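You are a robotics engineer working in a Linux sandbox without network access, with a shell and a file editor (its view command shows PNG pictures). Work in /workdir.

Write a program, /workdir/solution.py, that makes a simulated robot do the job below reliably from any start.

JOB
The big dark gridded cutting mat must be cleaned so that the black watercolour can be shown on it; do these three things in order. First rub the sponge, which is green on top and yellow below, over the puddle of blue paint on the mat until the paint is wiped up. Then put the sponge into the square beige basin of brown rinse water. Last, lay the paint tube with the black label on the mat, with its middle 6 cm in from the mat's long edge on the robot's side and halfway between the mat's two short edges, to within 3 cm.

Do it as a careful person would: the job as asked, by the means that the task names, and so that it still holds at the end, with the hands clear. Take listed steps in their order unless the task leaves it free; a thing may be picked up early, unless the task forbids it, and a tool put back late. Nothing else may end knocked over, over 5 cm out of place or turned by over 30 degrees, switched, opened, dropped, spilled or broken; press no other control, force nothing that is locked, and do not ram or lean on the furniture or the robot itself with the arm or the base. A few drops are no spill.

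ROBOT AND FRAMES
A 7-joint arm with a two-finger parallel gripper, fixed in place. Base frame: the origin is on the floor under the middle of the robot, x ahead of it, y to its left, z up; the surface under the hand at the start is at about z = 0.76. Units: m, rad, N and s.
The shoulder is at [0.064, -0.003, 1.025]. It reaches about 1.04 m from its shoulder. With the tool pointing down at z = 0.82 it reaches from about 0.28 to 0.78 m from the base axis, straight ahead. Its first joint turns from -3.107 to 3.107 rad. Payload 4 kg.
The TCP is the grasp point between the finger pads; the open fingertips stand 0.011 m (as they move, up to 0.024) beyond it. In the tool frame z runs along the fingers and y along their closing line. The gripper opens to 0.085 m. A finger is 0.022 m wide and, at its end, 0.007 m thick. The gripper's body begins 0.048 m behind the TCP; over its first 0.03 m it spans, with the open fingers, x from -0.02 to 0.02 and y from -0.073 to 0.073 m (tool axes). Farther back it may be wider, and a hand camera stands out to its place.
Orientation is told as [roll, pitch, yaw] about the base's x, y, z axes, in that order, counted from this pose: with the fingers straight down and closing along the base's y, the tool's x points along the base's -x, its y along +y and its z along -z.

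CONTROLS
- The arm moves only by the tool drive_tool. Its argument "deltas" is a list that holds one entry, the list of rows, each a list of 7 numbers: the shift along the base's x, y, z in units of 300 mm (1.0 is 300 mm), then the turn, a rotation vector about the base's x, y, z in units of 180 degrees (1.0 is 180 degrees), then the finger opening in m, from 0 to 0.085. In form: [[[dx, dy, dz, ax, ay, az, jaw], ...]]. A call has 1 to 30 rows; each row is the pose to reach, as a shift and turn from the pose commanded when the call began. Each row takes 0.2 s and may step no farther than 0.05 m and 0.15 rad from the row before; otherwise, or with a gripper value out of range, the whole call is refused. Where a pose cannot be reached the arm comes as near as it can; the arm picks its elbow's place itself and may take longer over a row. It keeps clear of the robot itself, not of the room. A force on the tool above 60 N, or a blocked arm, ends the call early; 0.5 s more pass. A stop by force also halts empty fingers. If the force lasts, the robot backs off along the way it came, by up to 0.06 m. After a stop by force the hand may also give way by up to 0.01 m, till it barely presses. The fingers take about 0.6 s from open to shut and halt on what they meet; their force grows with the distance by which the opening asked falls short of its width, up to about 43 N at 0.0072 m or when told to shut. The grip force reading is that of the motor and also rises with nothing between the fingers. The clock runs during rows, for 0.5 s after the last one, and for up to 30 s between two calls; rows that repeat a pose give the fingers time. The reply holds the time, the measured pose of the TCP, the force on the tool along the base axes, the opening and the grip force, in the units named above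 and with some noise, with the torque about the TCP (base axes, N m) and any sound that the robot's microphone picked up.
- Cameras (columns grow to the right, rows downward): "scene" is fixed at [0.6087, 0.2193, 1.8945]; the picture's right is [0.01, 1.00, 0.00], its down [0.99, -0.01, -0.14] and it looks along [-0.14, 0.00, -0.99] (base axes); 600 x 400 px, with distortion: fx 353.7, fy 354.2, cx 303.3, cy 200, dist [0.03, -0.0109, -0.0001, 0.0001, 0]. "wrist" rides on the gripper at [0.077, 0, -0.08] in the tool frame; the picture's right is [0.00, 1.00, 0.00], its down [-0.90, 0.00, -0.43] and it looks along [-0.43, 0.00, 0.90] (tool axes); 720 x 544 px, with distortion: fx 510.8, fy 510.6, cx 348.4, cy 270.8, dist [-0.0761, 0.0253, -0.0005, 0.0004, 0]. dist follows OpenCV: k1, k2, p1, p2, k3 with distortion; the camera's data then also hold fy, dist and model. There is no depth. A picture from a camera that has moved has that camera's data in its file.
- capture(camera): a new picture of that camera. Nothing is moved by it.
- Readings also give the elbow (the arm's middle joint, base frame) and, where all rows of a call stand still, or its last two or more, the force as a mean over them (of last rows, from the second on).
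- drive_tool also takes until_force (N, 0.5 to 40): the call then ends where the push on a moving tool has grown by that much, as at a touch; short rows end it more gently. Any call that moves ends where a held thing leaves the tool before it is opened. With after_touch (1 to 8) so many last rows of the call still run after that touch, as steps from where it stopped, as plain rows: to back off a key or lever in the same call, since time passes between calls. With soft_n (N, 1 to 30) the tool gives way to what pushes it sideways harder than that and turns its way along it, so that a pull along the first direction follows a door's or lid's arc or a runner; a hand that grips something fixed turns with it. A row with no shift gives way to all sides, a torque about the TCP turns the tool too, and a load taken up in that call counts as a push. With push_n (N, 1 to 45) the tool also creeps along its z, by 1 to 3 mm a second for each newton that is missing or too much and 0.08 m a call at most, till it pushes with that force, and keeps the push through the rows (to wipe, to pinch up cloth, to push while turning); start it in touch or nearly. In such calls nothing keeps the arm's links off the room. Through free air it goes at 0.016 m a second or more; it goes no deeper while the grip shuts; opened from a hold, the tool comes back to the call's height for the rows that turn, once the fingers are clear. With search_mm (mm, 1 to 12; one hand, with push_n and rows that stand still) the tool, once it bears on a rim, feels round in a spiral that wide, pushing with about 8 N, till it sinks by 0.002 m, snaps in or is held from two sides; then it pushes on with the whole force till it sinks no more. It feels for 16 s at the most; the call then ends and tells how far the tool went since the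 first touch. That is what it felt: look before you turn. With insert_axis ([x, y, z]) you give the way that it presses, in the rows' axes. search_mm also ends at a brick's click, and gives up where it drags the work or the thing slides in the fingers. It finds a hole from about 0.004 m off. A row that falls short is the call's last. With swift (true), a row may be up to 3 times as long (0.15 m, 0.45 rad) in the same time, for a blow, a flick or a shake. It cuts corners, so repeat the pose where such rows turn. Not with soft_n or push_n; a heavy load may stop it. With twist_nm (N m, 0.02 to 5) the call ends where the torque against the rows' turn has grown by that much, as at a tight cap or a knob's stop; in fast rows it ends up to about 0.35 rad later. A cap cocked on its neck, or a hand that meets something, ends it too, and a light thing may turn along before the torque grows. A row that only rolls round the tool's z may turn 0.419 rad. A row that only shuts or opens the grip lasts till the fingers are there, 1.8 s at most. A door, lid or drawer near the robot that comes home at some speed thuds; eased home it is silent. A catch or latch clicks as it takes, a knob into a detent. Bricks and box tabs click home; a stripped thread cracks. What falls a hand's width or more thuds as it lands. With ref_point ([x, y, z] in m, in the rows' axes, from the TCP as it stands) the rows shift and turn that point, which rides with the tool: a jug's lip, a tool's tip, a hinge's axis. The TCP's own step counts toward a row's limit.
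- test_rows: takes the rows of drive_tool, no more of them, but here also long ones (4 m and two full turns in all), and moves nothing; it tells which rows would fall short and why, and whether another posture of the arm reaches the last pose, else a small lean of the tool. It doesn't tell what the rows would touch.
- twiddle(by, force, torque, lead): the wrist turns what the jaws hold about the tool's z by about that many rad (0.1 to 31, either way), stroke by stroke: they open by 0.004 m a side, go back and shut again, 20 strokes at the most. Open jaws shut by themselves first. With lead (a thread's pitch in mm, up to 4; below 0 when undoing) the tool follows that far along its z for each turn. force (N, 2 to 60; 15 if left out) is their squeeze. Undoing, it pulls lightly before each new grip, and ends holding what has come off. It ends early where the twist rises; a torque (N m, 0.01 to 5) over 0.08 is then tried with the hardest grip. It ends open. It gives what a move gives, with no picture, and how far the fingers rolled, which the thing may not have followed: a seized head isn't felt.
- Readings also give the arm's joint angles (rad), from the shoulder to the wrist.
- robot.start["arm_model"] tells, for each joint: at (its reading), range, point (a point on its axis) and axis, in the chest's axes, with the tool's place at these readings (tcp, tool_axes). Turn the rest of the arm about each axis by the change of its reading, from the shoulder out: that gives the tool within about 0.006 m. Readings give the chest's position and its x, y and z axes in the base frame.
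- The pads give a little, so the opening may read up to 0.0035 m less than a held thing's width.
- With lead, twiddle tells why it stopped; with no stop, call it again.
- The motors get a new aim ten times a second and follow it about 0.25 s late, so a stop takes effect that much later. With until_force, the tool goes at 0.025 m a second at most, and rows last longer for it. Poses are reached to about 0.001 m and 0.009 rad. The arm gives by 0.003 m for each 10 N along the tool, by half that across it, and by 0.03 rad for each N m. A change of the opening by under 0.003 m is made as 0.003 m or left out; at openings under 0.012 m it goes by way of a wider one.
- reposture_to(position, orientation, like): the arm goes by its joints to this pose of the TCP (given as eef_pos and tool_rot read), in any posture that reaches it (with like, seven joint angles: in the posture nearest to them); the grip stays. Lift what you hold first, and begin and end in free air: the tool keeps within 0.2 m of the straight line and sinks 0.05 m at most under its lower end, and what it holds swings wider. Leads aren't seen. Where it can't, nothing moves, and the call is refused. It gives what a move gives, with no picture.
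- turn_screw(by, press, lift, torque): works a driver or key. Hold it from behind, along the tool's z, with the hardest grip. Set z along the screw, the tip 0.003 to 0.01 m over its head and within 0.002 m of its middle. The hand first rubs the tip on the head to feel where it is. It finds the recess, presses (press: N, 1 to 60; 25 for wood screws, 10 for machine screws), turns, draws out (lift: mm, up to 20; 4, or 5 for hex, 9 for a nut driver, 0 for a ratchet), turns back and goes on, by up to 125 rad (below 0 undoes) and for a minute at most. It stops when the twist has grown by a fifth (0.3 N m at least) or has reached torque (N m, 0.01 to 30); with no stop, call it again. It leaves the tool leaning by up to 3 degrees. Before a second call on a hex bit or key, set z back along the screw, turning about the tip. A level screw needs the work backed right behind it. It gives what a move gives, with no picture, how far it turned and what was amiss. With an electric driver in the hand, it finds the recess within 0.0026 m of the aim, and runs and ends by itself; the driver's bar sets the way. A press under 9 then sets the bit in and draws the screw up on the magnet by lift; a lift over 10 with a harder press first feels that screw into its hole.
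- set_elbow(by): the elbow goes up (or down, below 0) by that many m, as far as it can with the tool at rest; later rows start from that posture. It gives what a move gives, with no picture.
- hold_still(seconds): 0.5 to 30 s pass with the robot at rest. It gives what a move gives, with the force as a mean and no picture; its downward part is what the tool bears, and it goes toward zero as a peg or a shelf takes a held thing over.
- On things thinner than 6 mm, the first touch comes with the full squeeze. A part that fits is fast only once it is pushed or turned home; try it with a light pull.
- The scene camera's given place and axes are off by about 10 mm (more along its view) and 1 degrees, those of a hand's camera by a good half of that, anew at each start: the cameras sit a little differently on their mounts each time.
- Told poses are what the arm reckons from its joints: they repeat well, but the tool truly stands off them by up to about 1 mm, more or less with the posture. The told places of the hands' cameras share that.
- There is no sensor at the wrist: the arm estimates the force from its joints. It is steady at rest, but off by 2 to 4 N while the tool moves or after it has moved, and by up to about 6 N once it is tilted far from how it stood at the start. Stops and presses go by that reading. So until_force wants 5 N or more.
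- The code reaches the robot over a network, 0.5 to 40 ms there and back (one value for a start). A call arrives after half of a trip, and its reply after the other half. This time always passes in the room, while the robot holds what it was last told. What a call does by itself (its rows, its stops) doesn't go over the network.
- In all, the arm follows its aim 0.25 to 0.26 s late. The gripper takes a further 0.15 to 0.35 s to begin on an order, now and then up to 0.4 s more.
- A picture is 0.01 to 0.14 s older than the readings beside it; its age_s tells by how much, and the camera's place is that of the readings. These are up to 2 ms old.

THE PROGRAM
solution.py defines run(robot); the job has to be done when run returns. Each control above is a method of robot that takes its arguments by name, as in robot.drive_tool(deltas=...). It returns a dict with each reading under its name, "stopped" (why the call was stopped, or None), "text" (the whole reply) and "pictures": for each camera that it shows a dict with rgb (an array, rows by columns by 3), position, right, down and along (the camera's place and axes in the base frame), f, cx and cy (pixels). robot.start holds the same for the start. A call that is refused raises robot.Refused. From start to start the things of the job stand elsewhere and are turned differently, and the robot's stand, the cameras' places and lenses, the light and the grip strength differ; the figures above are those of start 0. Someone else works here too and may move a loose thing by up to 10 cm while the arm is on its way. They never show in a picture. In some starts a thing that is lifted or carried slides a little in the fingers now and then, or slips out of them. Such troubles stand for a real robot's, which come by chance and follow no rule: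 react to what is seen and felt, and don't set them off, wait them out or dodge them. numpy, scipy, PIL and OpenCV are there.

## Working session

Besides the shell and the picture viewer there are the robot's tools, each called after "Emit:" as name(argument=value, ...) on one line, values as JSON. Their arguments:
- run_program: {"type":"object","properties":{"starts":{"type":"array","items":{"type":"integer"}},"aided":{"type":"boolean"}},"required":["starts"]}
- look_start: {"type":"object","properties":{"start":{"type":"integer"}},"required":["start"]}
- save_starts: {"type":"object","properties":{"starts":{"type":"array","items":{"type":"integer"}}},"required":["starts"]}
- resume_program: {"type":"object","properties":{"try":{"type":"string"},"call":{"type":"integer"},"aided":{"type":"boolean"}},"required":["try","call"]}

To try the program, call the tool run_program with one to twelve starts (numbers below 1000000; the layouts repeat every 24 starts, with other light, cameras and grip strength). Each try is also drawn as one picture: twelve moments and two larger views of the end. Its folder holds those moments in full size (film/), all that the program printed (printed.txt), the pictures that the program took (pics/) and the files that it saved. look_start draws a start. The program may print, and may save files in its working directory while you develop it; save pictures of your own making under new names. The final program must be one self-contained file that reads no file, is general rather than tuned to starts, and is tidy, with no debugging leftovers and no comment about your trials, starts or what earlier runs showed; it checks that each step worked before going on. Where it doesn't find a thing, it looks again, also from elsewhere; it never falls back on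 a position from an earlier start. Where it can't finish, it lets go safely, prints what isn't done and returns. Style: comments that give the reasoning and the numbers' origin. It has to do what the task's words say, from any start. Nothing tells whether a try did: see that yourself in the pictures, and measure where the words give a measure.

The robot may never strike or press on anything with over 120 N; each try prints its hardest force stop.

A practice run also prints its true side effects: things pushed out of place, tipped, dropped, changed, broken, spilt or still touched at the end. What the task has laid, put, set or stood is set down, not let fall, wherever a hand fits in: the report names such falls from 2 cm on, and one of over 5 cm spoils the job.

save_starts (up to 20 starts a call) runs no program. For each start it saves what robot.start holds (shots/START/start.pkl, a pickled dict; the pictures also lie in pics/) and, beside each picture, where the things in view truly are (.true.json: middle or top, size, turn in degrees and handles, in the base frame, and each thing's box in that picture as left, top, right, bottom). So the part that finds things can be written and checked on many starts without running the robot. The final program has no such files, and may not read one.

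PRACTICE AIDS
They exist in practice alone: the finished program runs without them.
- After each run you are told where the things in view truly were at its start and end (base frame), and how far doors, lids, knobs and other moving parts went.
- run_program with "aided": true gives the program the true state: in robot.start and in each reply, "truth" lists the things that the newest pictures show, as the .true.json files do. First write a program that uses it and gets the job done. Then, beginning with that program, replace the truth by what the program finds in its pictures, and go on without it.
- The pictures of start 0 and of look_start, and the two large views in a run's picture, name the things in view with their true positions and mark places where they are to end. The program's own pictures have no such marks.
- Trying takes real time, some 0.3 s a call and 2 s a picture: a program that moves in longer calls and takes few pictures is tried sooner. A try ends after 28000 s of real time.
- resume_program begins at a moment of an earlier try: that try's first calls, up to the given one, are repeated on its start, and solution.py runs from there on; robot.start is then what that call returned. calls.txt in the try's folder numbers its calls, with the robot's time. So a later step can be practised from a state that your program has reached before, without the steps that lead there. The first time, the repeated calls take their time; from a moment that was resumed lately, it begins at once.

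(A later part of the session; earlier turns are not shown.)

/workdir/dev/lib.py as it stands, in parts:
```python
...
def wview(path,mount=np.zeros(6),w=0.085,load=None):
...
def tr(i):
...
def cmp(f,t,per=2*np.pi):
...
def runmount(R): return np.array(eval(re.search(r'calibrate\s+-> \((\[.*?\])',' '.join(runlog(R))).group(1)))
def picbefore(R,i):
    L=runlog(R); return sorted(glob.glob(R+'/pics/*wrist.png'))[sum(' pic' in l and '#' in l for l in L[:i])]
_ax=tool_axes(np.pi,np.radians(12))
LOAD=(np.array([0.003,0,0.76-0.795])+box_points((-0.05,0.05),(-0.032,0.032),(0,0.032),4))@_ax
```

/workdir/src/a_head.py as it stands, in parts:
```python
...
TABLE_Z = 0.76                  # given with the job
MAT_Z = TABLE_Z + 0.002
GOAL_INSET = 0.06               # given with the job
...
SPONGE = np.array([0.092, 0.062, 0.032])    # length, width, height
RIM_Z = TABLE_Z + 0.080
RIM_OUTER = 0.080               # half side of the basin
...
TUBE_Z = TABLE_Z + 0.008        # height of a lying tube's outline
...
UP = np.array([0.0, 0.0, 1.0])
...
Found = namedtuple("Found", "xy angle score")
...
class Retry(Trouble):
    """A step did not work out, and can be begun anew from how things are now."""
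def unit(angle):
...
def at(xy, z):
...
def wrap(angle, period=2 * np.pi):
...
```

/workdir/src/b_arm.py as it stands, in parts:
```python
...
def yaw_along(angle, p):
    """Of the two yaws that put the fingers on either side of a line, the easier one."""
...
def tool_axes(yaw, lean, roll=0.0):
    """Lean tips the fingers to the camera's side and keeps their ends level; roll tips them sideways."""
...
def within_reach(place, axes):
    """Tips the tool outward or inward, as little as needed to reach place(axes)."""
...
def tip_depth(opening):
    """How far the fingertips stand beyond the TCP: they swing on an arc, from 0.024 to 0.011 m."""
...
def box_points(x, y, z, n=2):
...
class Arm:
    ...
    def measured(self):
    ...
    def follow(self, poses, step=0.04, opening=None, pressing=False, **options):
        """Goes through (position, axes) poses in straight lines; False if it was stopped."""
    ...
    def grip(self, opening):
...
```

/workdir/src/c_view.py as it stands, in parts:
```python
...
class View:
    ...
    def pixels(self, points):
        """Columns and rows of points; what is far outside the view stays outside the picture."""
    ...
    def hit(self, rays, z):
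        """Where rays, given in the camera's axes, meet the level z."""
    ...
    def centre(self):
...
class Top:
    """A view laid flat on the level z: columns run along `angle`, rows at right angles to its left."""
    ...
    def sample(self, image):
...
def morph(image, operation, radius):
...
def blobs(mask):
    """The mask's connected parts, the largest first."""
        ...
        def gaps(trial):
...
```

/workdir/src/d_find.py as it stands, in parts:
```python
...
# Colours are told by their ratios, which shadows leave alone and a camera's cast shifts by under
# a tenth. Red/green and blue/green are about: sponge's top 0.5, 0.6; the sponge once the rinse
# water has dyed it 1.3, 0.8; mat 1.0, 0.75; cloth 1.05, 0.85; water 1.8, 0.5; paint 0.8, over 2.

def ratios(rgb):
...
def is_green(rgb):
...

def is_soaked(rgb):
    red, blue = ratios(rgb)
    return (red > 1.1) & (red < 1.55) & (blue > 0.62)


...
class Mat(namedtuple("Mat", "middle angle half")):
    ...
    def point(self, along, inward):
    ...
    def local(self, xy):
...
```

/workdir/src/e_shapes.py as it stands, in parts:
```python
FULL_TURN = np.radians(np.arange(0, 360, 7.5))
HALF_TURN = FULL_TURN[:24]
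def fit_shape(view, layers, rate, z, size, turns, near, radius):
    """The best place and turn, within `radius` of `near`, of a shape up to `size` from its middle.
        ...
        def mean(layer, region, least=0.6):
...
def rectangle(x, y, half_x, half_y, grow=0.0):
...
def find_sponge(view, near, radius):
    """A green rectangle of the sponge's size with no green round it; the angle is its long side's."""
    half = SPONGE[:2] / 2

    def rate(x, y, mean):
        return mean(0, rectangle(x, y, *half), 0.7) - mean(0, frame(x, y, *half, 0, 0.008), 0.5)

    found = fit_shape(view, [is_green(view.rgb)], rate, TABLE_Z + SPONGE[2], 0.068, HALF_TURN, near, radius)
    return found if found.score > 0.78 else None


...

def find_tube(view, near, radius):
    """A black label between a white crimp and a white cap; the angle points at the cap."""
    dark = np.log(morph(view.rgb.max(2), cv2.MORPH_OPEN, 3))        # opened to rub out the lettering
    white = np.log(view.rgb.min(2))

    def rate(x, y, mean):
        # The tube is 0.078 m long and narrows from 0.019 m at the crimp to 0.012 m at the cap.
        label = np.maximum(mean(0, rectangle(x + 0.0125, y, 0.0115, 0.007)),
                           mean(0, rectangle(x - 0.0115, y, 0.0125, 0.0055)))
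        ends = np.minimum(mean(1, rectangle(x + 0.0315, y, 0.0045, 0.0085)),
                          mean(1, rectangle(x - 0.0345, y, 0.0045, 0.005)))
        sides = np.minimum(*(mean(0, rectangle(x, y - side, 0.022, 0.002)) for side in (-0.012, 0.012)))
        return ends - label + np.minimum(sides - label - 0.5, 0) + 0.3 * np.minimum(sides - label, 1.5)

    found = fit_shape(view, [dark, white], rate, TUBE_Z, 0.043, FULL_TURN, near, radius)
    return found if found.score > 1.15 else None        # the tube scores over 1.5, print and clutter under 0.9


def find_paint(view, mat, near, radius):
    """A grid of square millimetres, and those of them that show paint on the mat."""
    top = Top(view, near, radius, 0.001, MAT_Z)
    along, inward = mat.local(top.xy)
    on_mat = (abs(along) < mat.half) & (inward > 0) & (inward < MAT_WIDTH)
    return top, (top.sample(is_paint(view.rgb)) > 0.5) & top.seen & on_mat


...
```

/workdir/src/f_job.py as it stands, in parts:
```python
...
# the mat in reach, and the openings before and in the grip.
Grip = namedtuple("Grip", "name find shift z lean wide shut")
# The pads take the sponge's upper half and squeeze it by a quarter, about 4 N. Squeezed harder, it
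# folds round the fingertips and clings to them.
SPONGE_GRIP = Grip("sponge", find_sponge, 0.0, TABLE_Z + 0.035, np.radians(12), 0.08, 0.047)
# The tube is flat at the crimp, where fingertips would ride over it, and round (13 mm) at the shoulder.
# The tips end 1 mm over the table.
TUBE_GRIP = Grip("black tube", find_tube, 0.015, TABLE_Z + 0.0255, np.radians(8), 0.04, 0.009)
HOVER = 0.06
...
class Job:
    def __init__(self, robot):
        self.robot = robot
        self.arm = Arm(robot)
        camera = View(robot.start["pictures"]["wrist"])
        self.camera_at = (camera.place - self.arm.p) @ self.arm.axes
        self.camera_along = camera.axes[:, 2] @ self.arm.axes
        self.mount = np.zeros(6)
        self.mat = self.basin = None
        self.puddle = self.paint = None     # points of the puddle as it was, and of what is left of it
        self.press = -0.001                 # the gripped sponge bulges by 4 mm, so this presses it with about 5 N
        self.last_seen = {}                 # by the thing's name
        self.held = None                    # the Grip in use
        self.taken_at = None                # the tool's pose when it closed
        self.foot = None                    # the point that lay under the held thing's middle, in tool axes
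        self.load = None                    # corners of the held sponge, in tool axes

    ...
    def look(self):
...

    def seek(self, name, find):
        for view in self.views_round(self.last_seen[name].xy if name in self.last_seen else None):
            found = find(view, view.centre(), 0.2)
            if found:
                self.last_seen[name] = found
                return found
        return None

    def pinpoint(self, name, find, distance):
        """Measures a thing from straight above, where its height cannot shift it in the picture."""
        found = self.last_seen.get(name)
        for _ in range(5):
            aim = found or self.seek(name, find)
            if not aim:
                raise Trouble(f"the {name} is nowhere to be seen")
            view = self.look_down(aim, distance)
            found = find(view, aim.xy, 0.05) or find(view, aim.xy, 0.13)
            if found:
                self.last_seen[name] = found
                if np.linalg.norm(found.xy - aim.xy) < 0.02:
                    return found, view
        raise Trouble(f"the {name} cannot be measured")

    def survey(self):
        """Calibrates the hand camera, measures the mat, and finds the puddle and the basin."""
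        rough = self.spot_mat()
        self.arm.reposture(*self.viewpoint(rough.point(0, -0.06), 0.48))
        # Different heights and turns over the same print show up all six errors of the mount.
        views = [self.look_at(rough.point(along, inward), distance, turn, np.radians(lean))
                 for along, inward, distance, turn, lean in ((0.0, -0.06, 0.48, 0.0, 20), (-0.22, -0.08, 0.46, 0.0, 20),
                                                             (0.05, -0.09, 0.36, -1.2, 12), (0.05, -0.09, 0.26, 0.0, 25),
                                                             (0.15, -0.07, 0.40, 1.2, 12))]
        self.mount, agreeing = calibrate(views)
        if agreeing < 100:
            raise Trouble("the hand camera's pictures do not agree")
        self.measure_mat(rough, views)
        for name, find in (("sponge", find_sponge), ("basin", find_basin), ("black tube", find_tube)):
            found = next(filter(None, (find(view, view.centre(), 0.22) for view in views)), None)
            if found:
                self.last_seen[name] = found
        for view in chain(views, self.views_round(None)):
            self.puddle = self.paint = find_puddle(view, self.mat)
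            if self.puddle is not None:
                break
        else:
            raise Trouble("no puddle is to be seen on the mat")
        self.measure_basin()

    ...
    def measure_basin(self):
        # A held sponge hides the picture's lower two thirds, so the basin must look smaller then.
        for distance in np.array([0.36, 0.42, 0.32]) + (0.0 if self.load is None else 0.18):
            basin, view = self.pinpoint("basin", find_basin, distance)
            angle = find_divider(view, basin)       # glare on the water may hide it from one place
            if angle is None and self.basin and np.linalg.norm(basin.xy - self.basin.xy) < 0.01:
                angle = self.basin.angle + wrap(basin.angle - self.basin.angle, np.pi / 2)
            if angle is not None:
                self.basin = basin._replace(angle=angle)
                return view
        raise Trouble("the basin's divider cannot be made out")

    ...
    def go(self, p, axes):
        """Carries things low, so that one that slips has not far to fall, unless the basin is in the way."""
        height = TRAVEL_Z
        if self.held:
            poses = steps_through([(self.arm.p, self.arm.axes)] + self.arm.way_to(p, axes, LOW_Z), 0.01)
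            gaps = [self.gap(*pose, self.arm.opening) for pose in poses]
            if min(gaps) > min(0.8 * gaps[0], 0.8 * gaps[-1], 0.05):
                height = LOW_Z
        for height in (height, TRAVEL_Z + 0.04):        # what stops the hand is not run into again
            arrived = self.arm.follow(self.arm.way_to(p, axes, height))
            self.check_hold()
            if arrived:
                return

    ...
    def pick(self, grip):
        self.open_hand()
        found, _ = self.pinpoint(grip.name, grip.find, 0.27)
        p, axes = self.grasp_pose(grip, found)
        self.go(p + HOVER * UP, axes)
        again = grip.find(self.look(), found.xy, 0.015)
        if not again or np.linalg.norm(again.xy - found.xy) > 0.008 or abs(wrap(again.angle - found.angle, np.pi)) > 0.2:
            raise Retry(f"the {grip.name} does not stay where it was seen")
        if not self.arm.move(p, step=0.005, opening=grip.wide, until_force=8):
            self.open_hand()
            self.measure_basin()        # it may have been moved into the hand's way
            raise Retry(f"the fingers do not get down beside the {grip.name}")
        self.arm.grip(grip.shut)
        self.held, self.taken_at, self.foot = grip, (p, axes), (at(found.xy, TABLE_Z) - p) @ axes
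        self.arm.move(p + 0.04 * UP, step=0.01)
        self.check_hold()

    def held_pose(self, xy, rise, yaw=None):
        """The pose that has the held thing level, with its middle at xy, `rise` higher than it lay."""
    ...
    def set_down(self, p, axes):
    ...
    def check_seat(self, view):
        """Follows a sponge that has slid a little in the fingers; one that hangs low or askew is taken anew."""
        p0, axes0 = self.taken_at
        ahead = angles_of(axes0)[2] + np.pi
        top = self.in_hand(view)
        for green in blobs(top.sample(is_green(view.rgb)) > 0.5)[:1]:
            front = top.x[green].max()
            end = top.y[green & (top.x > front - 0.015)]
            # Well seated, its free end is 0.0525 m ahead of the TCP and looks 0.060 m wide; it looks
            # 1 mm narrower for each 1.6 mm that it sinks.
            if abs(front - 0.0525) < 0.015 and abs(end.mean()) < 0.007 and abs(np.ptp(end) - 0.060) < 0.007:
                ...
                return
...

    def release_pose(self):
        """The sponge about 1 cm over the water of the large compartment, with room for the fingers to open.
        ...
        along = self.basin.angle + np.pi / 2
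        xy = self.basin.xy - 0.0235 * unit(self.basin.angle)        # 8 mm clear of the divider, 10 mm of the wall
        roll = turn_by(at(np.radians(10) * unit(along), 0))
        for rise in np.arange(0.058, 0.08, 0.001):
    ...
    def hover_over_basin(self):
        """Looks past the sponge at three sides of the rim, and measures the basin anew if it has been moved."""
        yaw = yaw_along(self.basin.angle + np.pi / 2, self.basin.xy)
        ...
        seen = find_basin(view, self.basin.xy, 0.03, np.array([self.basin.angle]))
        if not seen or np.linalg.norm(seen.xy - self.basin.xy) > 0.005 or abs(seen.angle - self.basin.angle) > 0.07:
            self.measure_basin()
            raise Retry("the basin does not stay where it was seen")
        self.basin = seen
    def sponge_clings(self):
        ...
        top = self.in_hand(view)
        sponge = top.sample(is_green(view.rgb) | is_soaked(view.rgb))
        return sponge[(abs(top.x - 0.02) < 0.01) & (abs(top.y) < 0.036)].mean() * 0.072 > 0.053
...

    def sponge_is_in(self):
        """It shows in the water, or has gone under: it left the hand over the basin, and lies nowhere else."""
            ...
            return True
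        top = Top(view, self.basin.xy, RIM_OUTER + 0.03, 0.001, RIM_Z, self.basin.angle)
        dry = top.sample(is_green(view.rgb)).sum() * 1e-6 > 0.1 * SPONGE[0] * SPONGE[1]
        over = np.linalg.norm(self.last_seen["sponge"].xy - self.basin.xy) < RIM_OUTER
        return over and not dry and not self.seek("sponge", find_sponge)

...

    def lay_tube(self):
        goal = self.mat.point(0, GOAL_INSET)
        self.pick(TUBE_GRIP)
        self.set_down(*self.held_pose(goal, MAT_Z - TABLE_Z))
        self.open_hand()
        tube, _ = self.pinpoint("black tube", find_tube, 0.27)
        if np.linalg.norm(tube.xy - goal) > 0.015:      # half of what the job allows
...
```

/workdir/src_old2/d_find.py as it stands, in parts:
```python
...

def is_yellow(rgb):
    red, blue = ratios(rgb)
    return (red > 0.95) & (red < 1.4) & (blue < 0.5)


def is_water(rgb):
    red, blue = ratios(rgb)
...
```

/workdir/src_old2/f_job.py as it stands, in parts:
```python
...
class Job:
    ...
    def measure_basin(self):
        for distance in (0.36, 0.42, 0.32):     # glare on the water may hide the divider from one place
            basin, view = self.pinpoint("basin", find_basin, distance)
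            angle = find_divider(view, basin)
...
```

```bash
cd /workdir/dev && cat > t_back.py <<'E'
from lib import *
from multiprocessing import Pool
cv2.setNumThreads(1)
def raw(view,near,radius,dbg=False):
    white = morph(np.log(view.rgb[..., 2]), cv2.MORPH_CLOSE, 2)
    hue = np.minimum(np.log(view.rgb[..., 2] / view.rgb[..., :2].max(2)), 0.1)
    dark = np.log(view.rgb[..., 2])
    def rate(x, y, mean):
        parts = rectangle(x + 0.029, y, 0.008, 0.0075), rectangle(x + 0.012, y, 0.009, 0.006), rectangle(x - 0.01, y, 0.013, 0.003), rectangle(x - 0.034, y, 0.003, 0.004)
        body = np.min([mean(0, part) for part in parts],0)
        around = np.max([mean(0, rectangle(x, y - 0.014, 0.035, 0.002)), mean(0, rectangle(x, y + 0.014, 0.035, 0.002)),
                         mean(0, rectangle(x + 0.046, y, 0.003, 0.01)), mean(0, rectangle(x - 0.046, y, 0.003, 0.008))], 0)
        neck = mean(0, parts[3]) - mean(1, rectangle(x - 0.027, y, 0.0015, 0.004))
        return body - around + 0.3*np.minimum(neck,0.3)
    f=fit_shape(view, [white + hue, dark + hue], rate, TUBE_Z, 0.05, FULL_TURN, near, radius)
    return f
T={78:Found(np.array([0.404,0.402]),np.radians(-159-90),0),79:Found(np.array([0.309,0.437]),np.radians(37),0),76:Found(np.array([0.351,0.396]),np.radians(45),0)}
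def pos(a):
    f,s=a; v=wview(f,runmount('/workdir/runs/027_start%d'%s)); t=T[s]
    if not Top(v,t.xy,0.04,0.004).seen.all(): return None
    w=tr(s)['mat'].point(0.235,-0.075); b=raw(v,t.xy,0.03); c=raw(v,w,0.03)
    return '%d h%.2f back %s  white %.2f'%(s,v.place[2]-0.76,cmp(b,t),c.score)
def neg(a):
    R,k=a; s=int(R.split('start')[-1]); v=wview(sorted(glob.glob(R+'/pics/*wrist.png'))[k],runmount(R)); r=raw(v,tr(s)['mat'].point(0.05,-0.1),0.1)
    return '%d %.2f@%s'%(s%24,r.score,np.round(tr(s)['mat'].local(r.xy),2))
P=[(f,78) for f in sorted(glob.glob('/workdir/runs/030*/pics/*wrist.png'))[1:]]+[(f,79) for f in sorted(glob.glob('/workdir/runs/031*/pics/*wrist.png'))[1:]]
for s in T: P+=[(f,s) for f in sorted(glob.glob('/workdir/runs/027_start%d/pics/*wrist.png'%s))[-11:]]
with Pool(2) as pool:
    for o in pool.imap(pos,P):
        if o: print(o,flush=True)
    if len(sys.argv)>1: print(list(pool.imap(neg,[(R,k) for i,R in enumerate(sorted(glob.glob('/workdir/runs/026*'))) for k in (1,4,-1)])))
E
time python3 t_back.py 1
```

```text
78 h0.36 back (-2.1 1.9 -2 s0.56)  white 0.45
78 h0.27 back (-1.2 0.0 -3 s0.53)  white 0.60
78 h0.42 back (-1.4 1.9 -2 s0.59)  white 0.51
79 h0.38 back (0.5 2.6 -2 s0.65)  white 0.54
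79 h0.29 back (1.2 1.2 0 s0.52)  white 0.62
79 h0.44 back (1.2 2.6 -2 s0.57)  white 0.14
78 h0.36 back (0.0 1.2 0 s0.33)  white 0.02
78 h0.42 back (-0.7 1.2 2 s0.50)  white 0.31
78 h0.42 back (-1.4 1.2 2 s0.39)  white 0.47
78 h0.44 back (1.2 1.4 -2 s0.52)  white 0.54
78 h0.44 back (-0.5 2.6 5 s0.48)  white 0.18
79 h0.44 back (0.0 2.6 -2 s0.45)  white 0.33
79 h0.44 back (0.0 2.4 -1 s0.32)  white 0.09
79 h0.46 back (1.9 1.2 0 s0.55)  white 0.54
79 h0.46 back (0.0 3.3 -2 s0.62)  white -inf
76 h0.35 back (2.6 0.7 4 s0.42)  white -inf
76 h0.41 back (2.6 0.7 3 s0.53)  white 0.34
76 h0.41 back (-4.5 2.6 -2 s0.36)  white 0.18
76 h0.43 back (1.2 0.7 0 s0.57)  white 0.54
76 h0.43 back (1.4 -0.7 3 s0.59)  white 0.07
['0 0.26@[ 0.08 -0.08]', '0 0.27@[ 0.12 -0.12]', '0 0.26@[-0.04 -0.06]', '1 0.30@[-0.01 -0.07]', '1 0.37@[-0.01 -0.07]', '1 0.34@[-0.01 -0.05]', '2 0.32@[-0.   -0.09]', '2 0.43@[ 0.   -0.09]', '2 0.25@[-0.04 -0.06]', '3 0.22@[-0.01 -0.07]', '3 0.33@[-0.01 -0.07]', '3 0.28@[-0.01 -0.05]', '4 0.23@[-0.01 -0.07]', '4 0.35@[-0.01 -0.07]', '4 0.17@[-0.   -0.04]', '5 0.18@[ 0.12 -0.12]', '5 0.34@[ 0.1  -0.16]', '5 0.30@[-0.01 -0.05]', '6 0.22@[-0.01 -0.07]', '6 0.33@[-0.01 -0.07]', '6 0.30@[-0.04 -0.06]', '7 0.28@[-0.01 -0.07]', '7 0.34@[ 0.12 -0.12]', '7 0.32@[-0.01 -0.05]', '8 0.26@[-0.03 -0.12]', '8 0.42@[ 0.   -0.13]', '8 0.20@[-0.01 -0.04]', '9 0.30@[-0.   -0.09]', '9 0.37@[-0.01 -0.07]', '9 0.23@[-0.01 -0.04]', '10 0.31@[-0.   -0.09]', '10 0.38@[-0.01 -0.07]', '10 0.26@[-0.01 -0.05]', '11 0.22@[-0.01 -0.06]', '11 0.29@[ 0.12 -0.12]', '11 0.25@[-0.01 -0.05]']
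real	1m18.363s
user	2m32.500s
sys	0m0.481s
```

```bash
cd /workdir/dev && cat > t_back.py <<'E'
from lib import *
from multiprocessing import Pool
cv2.setNumThreads(1)
def laid_over(self, other):
    grid = np.indices(self.rgb.shape[1::-1], np.float32).T
    rays = cv2.undistortPoints(((grid - self.middle) / self.focal).reshape(-1, 1, 2), np.eye(3), self.dist)
    xy = self.hit(np.insert(rays.reshape(grid.shape), 2, 1, axis=2), TABLE_Z)
    return cv2.remap(other.rgb, other.pixels(np.insert(xy, 2, TABLE_Z, axis=2)), None, cv2.INTER_LINEAR, borderValue=(1, 1, 1))
def raw(view,old,near,radius):
    now, before = (np.log(rgb[..., 2] ** 2 / rgb[..., :2].max(2)) for rgb in (view.rgb, laid_over(view, old)))
    white, was = (morph(x, cv2.MORPH_CLOSE, 2) for x in (now, before))
    def rate(x, y, mean):
        parts = rectangle(x + 0.029, y, 0.008, 0.0075), rectangle(x + 0.012, y, 0.009, 0.006), rectangle(x - 0.01, y, 0.013, 0.003), rectangle(x - 0.034, y, 0.003, 0.004)
        sides = rectangle(x, y - 0.014, 0.035, 0.002), rectangle(x, y + 0.014, 0.035, 0.002), rectangle(x + 0.046, y, 0.003, 0.01), rectangle(x - 0.046, y, 0.003, 0.008)
        shape, new = (np.min([mean(k, p) for p in parts],0) - np.max([mean(k, p) for p in sides],0) for k in (0,1))
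        neck = mean(0, parts[3]) - mean(2, rectangle(x - 0.027, y, 0.0015, 0.004))
        return np.minimum(shape, new + 0.1) + 0.3*np.minimum(neck,0.3)
    return fit_shape(view, [white, white - was, now], rate, TUBE_Z, 0.05, FULL_TURN, near, radius)
T={78:Found(np.array([0.404,0.402]),np.radians(-159-90),0),79:Found(np.array([0.309,0.437]),np.radians(37),0),76:Found(np.array([0.351,0.396]),np.radians(45),0)}
def oldv(R): return wview(sorted(glob.glob(R+'/pics/*wrist.png'))[1],runmount(R))
def pos(a):
    f,s=a; R='/workdir/runs/027_start%d'%s; v=wview(f,runmount(R)); t=T[s]; o=oldv(R)
    if not Top(v,t.xy,0.04,0.004).seen.all(): return None
    w=tr(s)['mat'].point(0.235,-0.075); b=raw(v,o,t.xy,0.03); c=raw(v,o,w,0.03)
    return '%d h%.2f back %s  white %.2f'%(s,v.place[2]-0.76,cmp(b,t),c.score)
def neg(a):
    R,k=a; s=int(R.split('start')[-1]); v=wview(sorted(glob.glob(R+'/pics/*wrist.png'))[k],runmount(R)); r=raw(v,oldv(R),tr(s)['mat'].point(0.1,-0.05),0.17)
    return '%d %.2f@%s'%(s%24,r.score,np.round(tr(s)['mat'].local(r.xy),2))
P=[(f,78) for f in sorted(glob.glob('/workdir/runs/030*/pics/*wrist.png'))[1:]]+[(f,79) for f in sorted(glob.glob('/workdir/runs/031*/pics/*wrist.png'))[1:]]
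for s in T: P+=[(f,s) for f in sorted(glob.glob('/workdir/runs/027_start%d/pics/*wrist.png'%s))[-11:]]
with Pool(2) as pool:
    for o in pool.imap(pos,P):
        if o: print(o,flush=True)
    if len(sys.argv)>1: print(list(pool.imap(neg,[(R,k) for i,R in enumerate(sorted(glob.glob('/workdir/runs/026*'))) for k in (5,-3,-1)])))
E
time python3 t_back.py 1
```

```text
78 h0.36 back (-2.1 1.9 -2 s0.55)  white 0.09
78 h0.27 back (-1.4 1.2 0 s0.41)  white 0.24
78 h0.42 back (-1.4 1.9 0 s0.54)  white 0.13
79 h0.38 back (0.0 5.8 0 s0.29)  white 0.11
79 h0.29 back (0.0 3.1 0 s0.40)  white 0.23
79 h0.44 back (0.0 5.1 0 s0.34)  white 0.14
78 h0.36 back (0.0 1.2 0 s0.32)  white 0.02
78 h0.42 back (-0.7 1.2 0 s0.48)  white 0.12
78 h0.42 back (0.7 1.9 0 s0.27)  white 0.14
78 h0.44 back (0.7 2.1 2 s0.43)  white 0.37
78 h0.44 back (-0.5 2.6 5 s0.48)  white 0.09
79 h0.44 back (-0.7 3.1 0 s0.30)  white 0.12
79 h0.44 back (0.7 2.6 0 s0.23)  white 0.01
79 h0.46 back (0.7 5.8 0 s0.26)  white 0.18
79 h0.46 back (-1.9 3.8 2 s0.29)  white -inf
76 h0.35 back (-1.9 5.8 -4 s0.34)  white -inf
76 h0.41 back (0.2 4.4 -2 s0.41)  white 0.13
76 h0.41 back (-4.5 1.9 -4 s0.32)  white 0.12
76 h0.43 back (0.0 3.1 -4 s0.45)  white 0.20
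76 h0.43 back (-1.9 2.6 -3 s0.41)  white 0.03
['0 0.19@[ 0.13 -0.16]', '0 0.32@[ 0.23 -0.07]', '0 0.24@[0.   0.05]', '1 0.20@[ 0.14 -0.16]', '1 0.25@[ 0.24 -0.08]', '1 0.24@[0.01 0.05]', '2 0.18@[ 0.16 -0.14]', '2 0.28@[ 0.09 -0.21]', '2 0.28@[0.01 0.05]', '3 0.18@[ 0.13 -0.16]', '3 0.20@[-0.01 -0.07]', '3 0.27@[0.   0.06]', '4 0.22@[ 0.13 -0.15]', '4 0.22@[ 0.06 -0.04]', '4 0.27@[0.   0.06]', '5 0.20@[ 0.1  -0.16]', '5 0.34@[-0.01 -0.07]', '5 0.22@[0.   0.05]', '6 0.21@[-0.   -0.06]', '6 0.25@[-0.   -0.06]', '6 0.26@[0.01 0.05]', '7 0.19@[ 0.07 -0.04]', '7 0.25@[ 0.23 -0.07]', '7 0.22@[0.   0.06]', '8 0.22@[ 0.14 -0.15]', '8 0.20@[-0.01 -0.04]', '8 0.24@[0.   0.06]', '9 0.18@[ 0.15 -0.05]', '9 0.23@[-0.   -0.06]', '9 0.30@[0.01 0.05]', '10 0.23@[ 0.13 -0.16]', '10 0.23@[ 0.23 -0.07]', '10 0.25@[0.   0.06]', '11 0.21@[-0.   -0.06]', '11 0.18@[-0.01 -0.07]', '11 0.27@[0.01 0.05]']
real	3m12.646s
user	6m13.742s
sys	0m3.264s
```

```bash
cd /workdir/dev && cat > t_back.py <<'E'
from lib import *
from multiprocessing import Pool
cv2.setNumThreads(1)
def raw(view,near,radius,var):
    b,m=view.rgb[...,2],view.rgb[...,:2].max(2); px=int(round(0.001*view.focal[0]/(view.place[2]-0.76)*var[1]))
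    now = np.log(b) + var[0]*np.minimum(np.log(b/m),0.15)
    white = morph(now, cv2.MORPH_CLOSE, px)
    def rate(x, y, mean):
        parts = rectangle(x + 0.029, y, 0.008, 0.0075), rectangle(x + 0.008, y, 0.012, 0.005), rectangle(x - 0.02, y, 0.016, 0.003)
        sides = rectangle(x, y - 0.015, 0.035, 0.002), rectangle(x, y + 0.015, 0.035, 0.002), rectangle(x + 0.046, y, 0.003, 0.01), rectangle(x - 0.046, y, 0.003, 0.008)
        shape = np.min([mean(0, p) for p in parts],0) - np.max([mean(0, p) for p in sides],0)
        neck = mean(1, rectangle(x - 0.034, y, 0.003, 0.004)) - mean(1, rectangle(x - 0.027, y, 0.0015, 0.004))
        return shape + 0.3*np.minimum(neck-0.3,0)
    return fit_shape(view, [white, now], rate, TUBE_Z, 0.05, FULL_TURN, near, radius)
T={78:Found(np.array([0.404,0.402]),np.radians(-159-90),0),79:Found(np.array([0.309,0.437]),np.radians(37),0),76:Found(np.array([0.351,0.396]),np.radians(45),0)}
def pos(a):
    f,s,var=a; R='/workdir/runs/027_start%d'%s; v=wview(f,runmount(R)); t=T[s]
    if not Top(v,t.xy,0.04,0.004).seen.all(): return None
    b=raw(v,t.xy,0.02,var)
    return round(b.score,2)*(1 if abs(wrap(b.angle-t.angle))<0.3 else -1)
def neg(a):
    R,k,var=a; s=int(R.split('start')[-1]); v=wview(sorted(glob.glob(R+'/pics/*wrist.png'))[k],runmount(R)); r=raw(v,tr(s)['mat'].point(0.05,-0.1),0.1,var)
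    return round(r.score,2)
P=[(f,78) for f in sorted(glob.glob('/workdir/runs/030*/pics/*wrist.png'))[1:]]+[(f,79) for f in sorted(glob.glob('/workdir/runs/031*/pics/*wrist.png'))[1:]]
for s in T: P+=[(f,s) for f in sorted(glob.glob('/workdir/runs/027_start%d/pics/*wrist.png'%s))[-11:]]
with Pool(2) as pool:
  for var in eval(sys.argv[1]):
    print(var,'pos',[o for o in pool.imap(pos,[p+(var,) for p in P]) if o is not None])
    print('   neg',list(pool.imap(neg,[(R,k,var) for i,R in enumerate(sorted(glob.glob('/workdir/runs/026*'))) for k in (4 if i%3 else 1,)])),flush=True)
E
time python3 t_back.py "[(1,3),(1,5),(3,3),(3,5),(0,4),(1,8)]"
```

```text
(1, 3) pos [0.45, 0.31, 0.43, 0.49, 0.34, 0.39, -0.23, 0.36, 0.27, 0.41, 0.38, 0.31, 0.17, 0.42, 0.45, 0.3, 0.41, 0.29, 0.45, 0.43]
   neg [0.18, 0.1, 0.16, 0.17, 0.18, 0.1, 0.18, 0.14, 0.14, 0.1, 0.16, 0.11]
(1, 5) pos [0.42, 0.27, 0.38, 0.42, 0.3, 0.38, 0.17, 0.33, 0.25, 0.36, 0.32, 0.3, 0.18, 0.35, 0.41, 0.29, 0.4, 0.29, 0.44, 0.4]
   neg [0.2, 0.08, 0.12, 0.08, 0.11, 0.09, 0.05, 0.06, 0.07, 0.06, 0.09, 0.04]
(3, 3) pos [0.7, 0.51, 0.7, 0.75, 0.53, 0.62, 0.39, 0.61, 0.48, 0.65, 0.62, 0.51, 0.33, 0.68, 0.72, 0.49, 0.62, 0.48, 0.68, 0.64]
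   neg [0.3, 0.19, 0.19, 0.21, 0.25, 0.16, 0.21, 0.25, 0.2, 0.25, 0.18, 0.17]
(3, 5) pos [0.68, 0.46, 0.63, 0.64, 0.48, 0.6, 0.34, 0.56, 0.45, 0.6, 0.54, 0.5, 0.33, 0.54, 0.65, 0.47, 0.61, 0.47, 0.66, 0.61]
   neg [0.27, 0.13, 0.16, 0.18, 0.11, 0.15, 0.22, 0.11, 0.11, 0.13, 0.13, 0.08]
(0, 4) pos [0.3, 0.19, 0.27, 0.33, 0.23, 0.26, -0.12, 0.22, 0.15, 0.24, 0.23, 0.2, 0.1, 0.28, 0.3, 0.21, 0.29, 0.19, 0.33, 0.31]
   neg [0.11, 0.02, 0.06, 0.04, 0.13, 0.07, 0.03, 0.03, 0.04, 0.04, 0.07, 0.01]
(1, 8) pos [0.37, 0.24, 0.33, 0.36, 0.26, 0.38, 0.17, 0.3, 0.23, 0.32, 0.29, 0.3, 0.18, 0.3, 0.36, 0.27, 0.38, 0.27, 0.42, 0.38]
   neg [0.15, 0.07, 0.1, 0.05, 0.07, 0.14, 0.05, 0.08, 0.08, 0.05, 0.07, 0.05]
real	3m1.279s
user	5m50.346s
sys	0m1.791s
```

```bash
cd /workdir/dev && grep -n "FAKE" ../runs/027_start77/log.txt; tail -42 ../runs/027_start77/log.txt | cut -c1-190; grep -n "FAKE" ../runs/027_start74/log.txt; python3 pk.py 027_start77:-1 027_start77:-2 "027_start74:@FAKE slip sponge at+0" "027_start74:@FAKE slip sponge at+1" "027_start74:@FAKE slip sponge at+2" 027_start72:-1
```

```text
1:FAKE move sponge ([-0.0592, -0.0193], 0.0644, 2)
2:FAKE move black tube ([0.0844, 0.0014], 0.3607, 1)
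3:FAKE move basin ([0.0259, 0.0377], 0.1390, 2)
4:FAKE slip sponge 0.83
5:FAKE slip black tube 0.13
89:FAKE slip sponge at [0.5987, 0.1166, 0.9193]
    #37 drive(5) t67 [0.4626, 0.4631, 0.8246] F[-0.7, 0.1, 1.1] w0.0489/4.0 {sponge [0.466, 0.466, 0.801] 0.818 rel[-1, 1, 24]}
    #38 pic
    seat foot [-5, 0, 35]
    #39 drive(4) t68 [0.463, 0.4632, 0.7982] F[-0.4, 0.1, 6.5] w0.0491/5.5 {sponge [0.467, 0.467, 0.778] 0.794 rel[1, 0, 21]}
    #40 drive(30) t75 [0.4421, 0.4537, 0.7981] F[2.2, 5.7, 4.1] w0.0491/5.7 {sponge [0.447, 0.459, 0.778] 0.796 rel[3, 0, 21]}
    #41 drive(15) t78 [0.4641, 0.4607, 0.7973] F[1.6, -2.6, 4.2] w0.0491/5.5 {sponge [0.469, 0.461, 0.778] 0.795 rel[-1, 3, 20]}
    #42 drive(3) t80 [0.4626, 0.4624, 0.8245] F[1.6, 1.7, -0.3] w0.0489/4.5 {sponge [0.466, 0.466, 0.801] 0.818 rel[0, 0, 24]}
  #43 drive(4) t81 [0.381, 0.3718, 0.8663] F[1.1, 0.3, -1.2] w0.0489/3.7 {sponge [0.385, 0.375, 0.843] 0.86 rel[0, 1, 24]}
  #44 pic
  seat foot [-5, 0, 35]
  #45 drive(2) t82 [0.4111, 0.4055, 0.8657] F[-0.7, -0.2, -0.5] w0.0489/3.9 {sponge [0.415, 0.409, 0.842] 0.859 rel[0, 1, 24]}
  #46 pic
  seat foot [-5, 0, 35]
  #47 drive(2) t83 [0.4405, 0.4398, 0.8662] F[0.6, 1.5, 1.4] w0.0489/3.9 {sponge [0.444, 0.443, 0.843] 0.86 rel[0, 0, 24]}
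  #48 pic
  seat foot [-5, 0, 35]
  paint_left  -> []  [0.3s]
> rinse 
  #49 drive(13) t86 [0.5987, 0.1166, 0.9193] F[-0.1, 0.1, -0.2] w0.0853/0.0 {sponge [0.595, 0.124, 0.838] 0.872}
FAKE slip sponge at [0.5987, 0.1166, 0.9193]
  #50 drive(3) t88 [0.5986, 0.1167, 0.9192] F[-0.1, 0.1, 0.0] w0.0472/0.1
  RETRY the sponge does not stay in the fingers
> rinse 
  #51 drive(3) t89 [0.5986, 0.1167, 0.9193] F[-0.1, 0.2, -0.1] w0.0853/0.0
  > measure_basin 
    #52 drive(13) t92 [0.6098, 0.08, 1.0161] F[0.6, 0.9, 1.5] w0.0853/0.1
    #53 pic
    find_basin [0.6165, 0.1138] 0.0500 -> F(0.5903 0.0761 70 s0.76)  [1.1s]
    #54 drive(2) t94 [0.5785, 0.0425, 1.0158] F[2.2, 2.1, 1.4] w0.0853/0.0
    #55 pic
    find_basin [0.5903, 0.0761] 0.0500 -> F(0.5903 0.0754 70 s0.90)  [1.1s]
    find_divider F(0.5903 0.0754 70 s0.90) -> None  [0.0s]
    #56 drive(2) t96 [0.5784, 0.0421, 1.0762] F[-0.1, 0.0, 2.1] w0.0853/0.1
    #57 pic
    find_basin [0.5903, 0.0754] 0.0500 -> F(0.5896 0.0754 70 s0.85)  [0.7s]
    find_divider F(0.5896 0.0754 70 s0.85) -> None  [0.0s]
    #58 drive(3) t98 [0.5778, 0.0424, 0.9758] F[-0.6, 0.6, 2.9] w0.0853/0.1
    #59 pic
    find_basin [0.5896, 0.0754] 0.0500 -> F(0.5903 0.0754 70 s0.93)  [0.7s]
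    find_divider F(0.5903 0.0754 70 s0.93) -> None  [0.0s]
    RETRY the basin's divider cannot be made out
> let_go 
1:FAKE move sponge ([0.0173, 0.0149], 0.2809, 0)
2:FAKE move black tube ([-0.0422, -0.027], 0.0193, 1)
3:FAKE move basin ([0.0347, 0.0619], -0.0066, 0)
4:FAKE slip sponge 1.00
5:FAKE slip black tube 0.05
73:FAKE slip sponge at [0.7754, 0.1525, 0.9208]
149:FAKE slip black tube at [0.5471, 0.5162, 0.8264]
```

View /workdir/dev/m1.png

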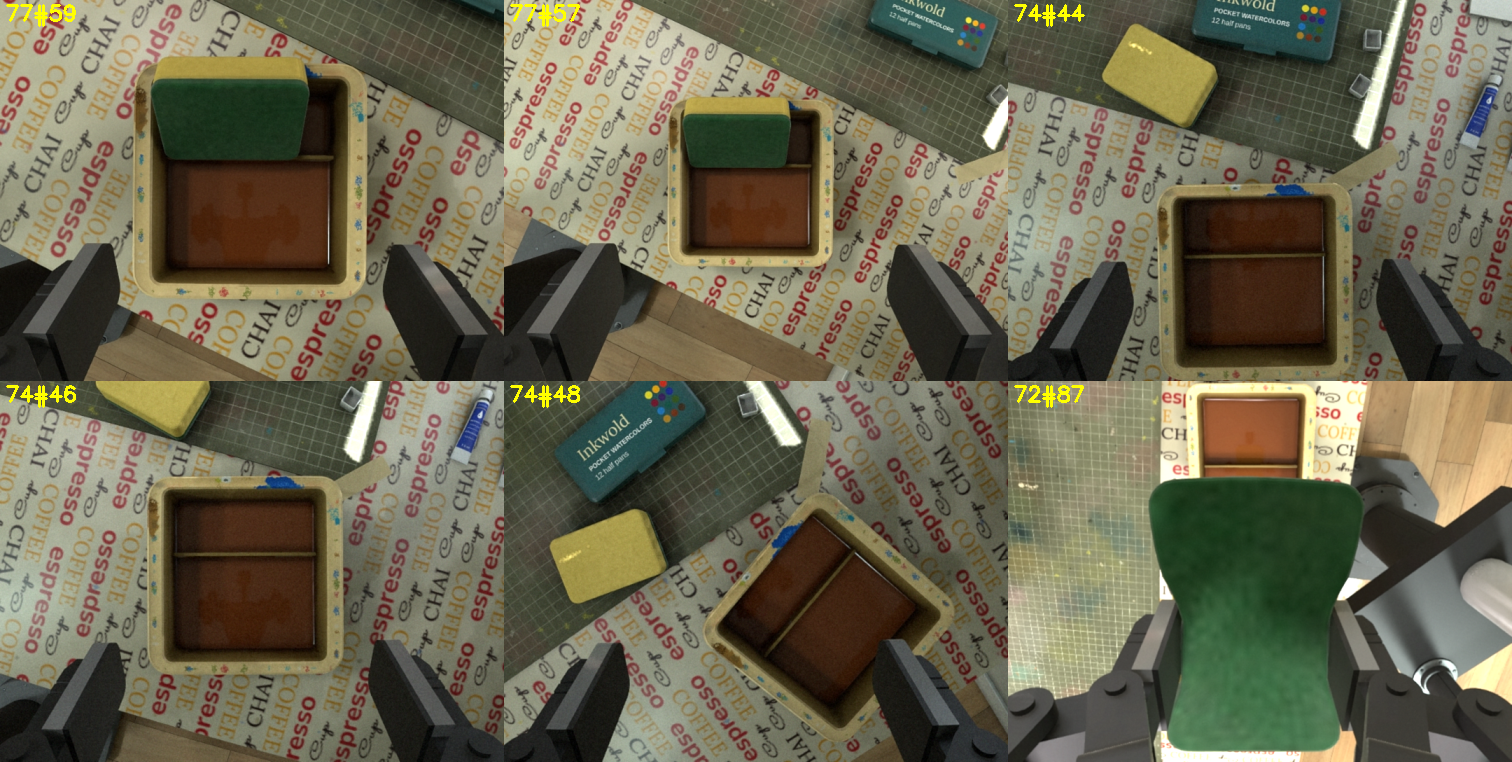

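```bash
cd /workdir && rm -rf src_old2 && cp -r src src_old3 && python3 - <<'E'
import re
def sub(f,a,b,n=1):
    s=open(f).read(); assert s.count(a)>=1,(f,a); assert n==0 or s.count(a)==n,(f,a,s.count(a)); open(f,'w').write(s.replace(a,b))
D,Ee,F='src/d_find.py','src/e_shapes.py','src/f_job.py'
sub(D,'''# a tenth. Red/green and blue/green are about: sponge's top 0.5, 0.6; the sponge once the rinse
# water has dyed it 1.3, 0.8; mat 1.0, 0.75; cloth 1.05, 0.85; water 1.8, 0.5; paint 0.8, over 2.
''','''# a tenth. Red/green and blue/green are about: sponge's top 0.5, 0.6; its underside 1.08, 0.46; the
# sponge once the rinse water has dyed it 1.3, 0.8; mat 1.0, 0.75; cloth 1.05, 0.85; basin 1.15, 0.62;
# water 1.8, 0.5; paint 0.8, over 2.
''')
sub(D,'''def is_soaked(rgb):''','''def is_yellow(rgb):
    red, blue = ratios(rgb)
    return (red < 1.2) & (blue < 0.54) & ~is_green(rgb)


def is_soaked(rgb):''')
sub(Ee,'''    """A green rectangle of the sponge's size with no green round it; the angle is its long side's."""''',
'''    """A rectangle of the sponge's size, green or (turned over) yellow; the angle is its long side's."""''')
sub(Ee,'''    found = fit_shape(view, [is_green(view.rgb)], rate, TABLE_Z + SPONGE[2], 0.068, HALF_TURN, near, radius)
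    return found if found.score > 0.78 else None
''','''    for colour in (is_green, is_yellow):
        found = fit_shape(view, [colour(view.rgb)], rate, TABLE_Z + SPONGE[2], 0.068, HALF_TURN, near, radius)
        if found.score > 0.78:
            return found
    return None
''')
sub(Ee,'''def find_tube(view, near, radius):''','''def sponge_on_basin(view, basin):
    """The points of a dry sponge that has caught on the rim or the divider, if there is one."""
    top = Top(view, basin.xy, RIM_OUTER + 0.05, 0.001, RIM_Z + SPONGE[2] / 2, basin.angle)
    dry = (top.sample(is_green(view.rgb) | is_yellow(view.rgb)) > 0.5) & top.seen
    for patch in blobs(morph(dry, cv2.MORPH_OPEN, 10))[:1]:         # opened to rub out the yellowish walls
        if max(abs(top.x[patch].mean()), abs(top.y[patch].mean())) < RIM_OUTER:
            return top.xy[patch]
    return None


def find_tube(view, near, radius):''')
sub(Ee,'''def find_paint(view, mat, near, radius):''','''def find_white_tube(view, near, radius):
    """A tube that is lighter and bluer than the cloth all along; a dark ring at its neck tells the cap's end."""
    blue = view.rgb[..., 2]
    white = np.log(blue) + 3 * np.minimum(np.log(blue / view.rgb[..., :2].max(2)), 0.15)
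    plain = morph(white, cv2.MORPH_CLOSE, 7)        # closed to rub out the cloth's print

    def rate(x, y, mean):
        body = [mean(0, rectangle(x - middle, y, *half))
                for middle, *half in ((-0.029, 0.008, 0.0075), (-0.008, 0.012, 0.005), (0.02, 0.016, 0.003))]
        around = [mean(0, region) for side in (-1, 1) for region in (rectangle(x, y - side * 0.015, 0.035, 0.002),
                                                                     rectangle(x - side * 0.046, y, 0.003, 0.009))]
        neck = mean(1, rectangle(x - 0.034, y, 0.003, 0.004)) - mean(1, rectangle(x - 0.027, y, 0.0015, 0.004))
        return np.min(body, 0) - np.max(around, 0) + 0.3 * np.minimum(neck - 0.3, 0)

    found = fit_shape(view, [plain, white], rate, TUBE_Z, 0.05, FULL_TURN, near, radius)
    return found if found.score > 0.33 else None        # a tube scores about 0.55, bare cloth under 0.3


def find_paint(view, mat, near, radius):''')
sub(F,'"name find shift z lean wide shut"','"name shift z lean wide shut"')
sub(F,'Grip("sponge", find_sponge, ','Grip("sponge", ')
sub(F,'Grip("black tube", find_tube, ','Grip("black tube", ')
sub(F,'''        self.last_seen = {}                 # by the thing's name
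''','''        self.find = {"sponge": find_sponge, "basin": find_basin, "black tube": find_tube}
        self.last_seen = {}                 # by the thing's name
        self.first_views = []               # the table before anything was touched
''')
sub(F,'''    def seek(self, name, find):
''','''    def seek(self, name):
''')
sub(F,"found = find(view, view.centre(), 0.2)","found = self.find[name](view, view.centre(), 0.2)")
sub(F,"def pinpoint(self, name, find, distance):","def pinpoint(self, name, distance):")
sub(F,"        found = self.last_seen.get(name)\n","        find, found = self.find[name], self.last_seen.get(name)\n")
sub(F,"self.seek(name, find)","self.seek(name)")
sub(F,'''        for name, find in (("sponge", find_sponge), ("basin", find_basin), ("black tube", find_tube)):
''','''        self.first_views = views
        for name, find in self.find.items():
''')
sub(F,'''        # A held sponge hides the picture's lower two thirds, so the basin must look smaller then.
        for distance in np.array([0.36, 0.42, 0.32]) + (0.0 if self.load is None else 0.18):
            basin, view = self.pinpoint("basin", find_basin, distance)''','''        for distance in (0.36, 0.42, 0.32):
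            basin, view = self.pinpoint("basin", distance)''')
sub(F,"0.8 * gaps[-1], 0.05)","0.8 * gaps[-1], 0.02)")
sub(F,"self.pinpoint(grip.name, grip.find, 0.27)","self.pinpoint(grip.name, 0.27)")
sub(F,"grip.find(self.look(), found.xy, 0.015)","self.find[grip.name](self.look(), found.xy, 0.015)")
sub(F,'''        for green in blobs(top.sample(is_green(view.rgb)) > 0.5)[:1]:
            front = top.x[green].max()
            end = top.y[green & (top.x > front - 0.015)]
''','''        for face in (blob for colour in (is_green, is_yellow) for blob in blobs(top.sample(colour(view.rgb)) > 0.5)[:1]):
            front = top.x[face].max()
            end = top.y[face & (top.x > front - 0.015)]
''')
sub(F,'''        """Looks past the sponge at three sides of the rim, and measures the basin anew if it has been moved."""''',
'''        """Looks past the sponge at three sides of the rim, to be sure that the basin is where it was measured."""''')
sub(F,'''        if not seen or np.linalg.norm(seen.xy - self.basin.xy) > 0.005 or abs(seen.angle - self.basin.angle) > 0.07:
            self.measure_basin()
''','''        if not seen or np.linalg.norm(seen.xy - self.basin.xy) > 0.012 or abs(seen.angle - self.basin.angle) > 0.09:
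            # The sponge hides too much for a new measurement, so it waits on the wiped place.
            self.go(*self.held_pose(self.puddle.mean(0), 0.125))
            self.set_down(*self.held_pose(self.puddle.mean(0), MAT_Z - TABLE_Z))
''')
sub(F,"sponge = top.sample(is_green(view.rgb) | is_soaked(view.rgb))","sponge = top.sample(is_green(view.rgb) | is_yellow(view.rgb) | is_soaked(view.rgb))")
sub(F,'''        xy = self.basin.xy - 0.0235 * unit(self.basin.angle)        # 8 mm clear of the divider, 10 mm of the wall
''','''        xy = self.compartment()
''')
sub(F,'''    def release_pose(self):''','''    def compartment(self):
        """The place in the large compartment that has the sponge 8 mm clear of the divider and 10 mm of the wall."""
        return self.basin.xy - 0.0235 * unit(self.basin.angle)

    def release_pose(self):''')
sub(F,'''    def sponge_is_in(self):''','''    def nudge(self, points):
        """Pushes a sponge that has caught on top of the basin into the large compartment, with shut fingers."""
        middle = points.mean(0)
        heading = np.arctan2(*(self.compartment() - middle)[::-1])
        behind = middle + (((points - middle) @ unit(heading)).min() - 0.025) * unit(heading)
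        self.arm.grip(0.0)
        start, end = (within_reach(lambda axes: at(xy, RIM_Z + 0.01) - tip_depth(0.0) * axes[:, 2],
                                   tool_axes(yaw_along(heading, middle), 0.0))
                      for xy in (behind, self.compartment() - 0.02 * unit(heading)))
        self.go(start[0] + HOVER * UP, start[1])
        self.arm.follow([start, end], step=0.005, until_force=8)

    def sponge_is_in(self):''')
sub(F,'''        top = Top(view, self.basin.xy, RIM_OUTER + 0.03, 0.001, RIM_Z, self.basin.angle)
        dry = top.sample(is_green(view.rgb)).sum() * 1e-6 > 0.1 * SPONGE[0] * SPONGE[1]
''','''        caught = sponge_on_basin(view, self.basin)
        if caught is not None:
            self.nudge(caught)
            raise Retry("the sponge has caught on top of the basin")
''')
sub(F,'''return over and not dry and not self.seek("sponge", find_sponge)''','''return over and not self.seek("sponge")''')
sub(F,'''    def lay_tube(self):
        goal = self.mat.point(0, GOAL_INSET)
        self.pick(TUBE_GRIP)
''','''    def find_handled_tube(self, view, near, radius):
        """The black tube may have rolled onto its white back; what was white from the first is the other tube."""
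        found = find_tube(view, near, radius)
        while not found:
            found = find_white_tube(view, near, radius)
            if not found or not any(find_white_tube(first, found.xy, 0.015) for first in self.first_views):
                break
            view.solids.append(at(found.xy, TUBE_Z) + box_points((-0.01, 0.01), (-0.01, 0.01), (0, 0)))
            found = None
        return found

    def lay_tube(self):
        goal = self.mat.point(0, GOAL_INSET)
        try:
            self.pick(TUBE_GRIP)
        finally:
            self.find["black tube"] = self.find_handled_tube
''')
sub(F,'self.pinpoint("black tube", find_tube, 0.27)','self.pinpoint("black tube", 0.27)')
E
grep -n "find\b" src/f_job.py
```

```text
37:        self.find = {"sponge": find_sponge, "basin": find_basin, "black tube": find_tube}
81:            found = self.find[name](view, view.centre(), 0.2)
89:        find, found = self.find[name], self.last_seen.get(name)
95:            found = find(view, aim.xy, 0.05) or find(view, aim.xy, 0.13)
116:        for name, find in self.find.items():
117:            found = next(filter(None, (find(view, view.centre(), 0.22) for view in views)), None)
222:        again = self.find[grip.name](self.look(), found.xy, 0.015)
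434:            self.find["black tube"] = self.find_handled_tube
```

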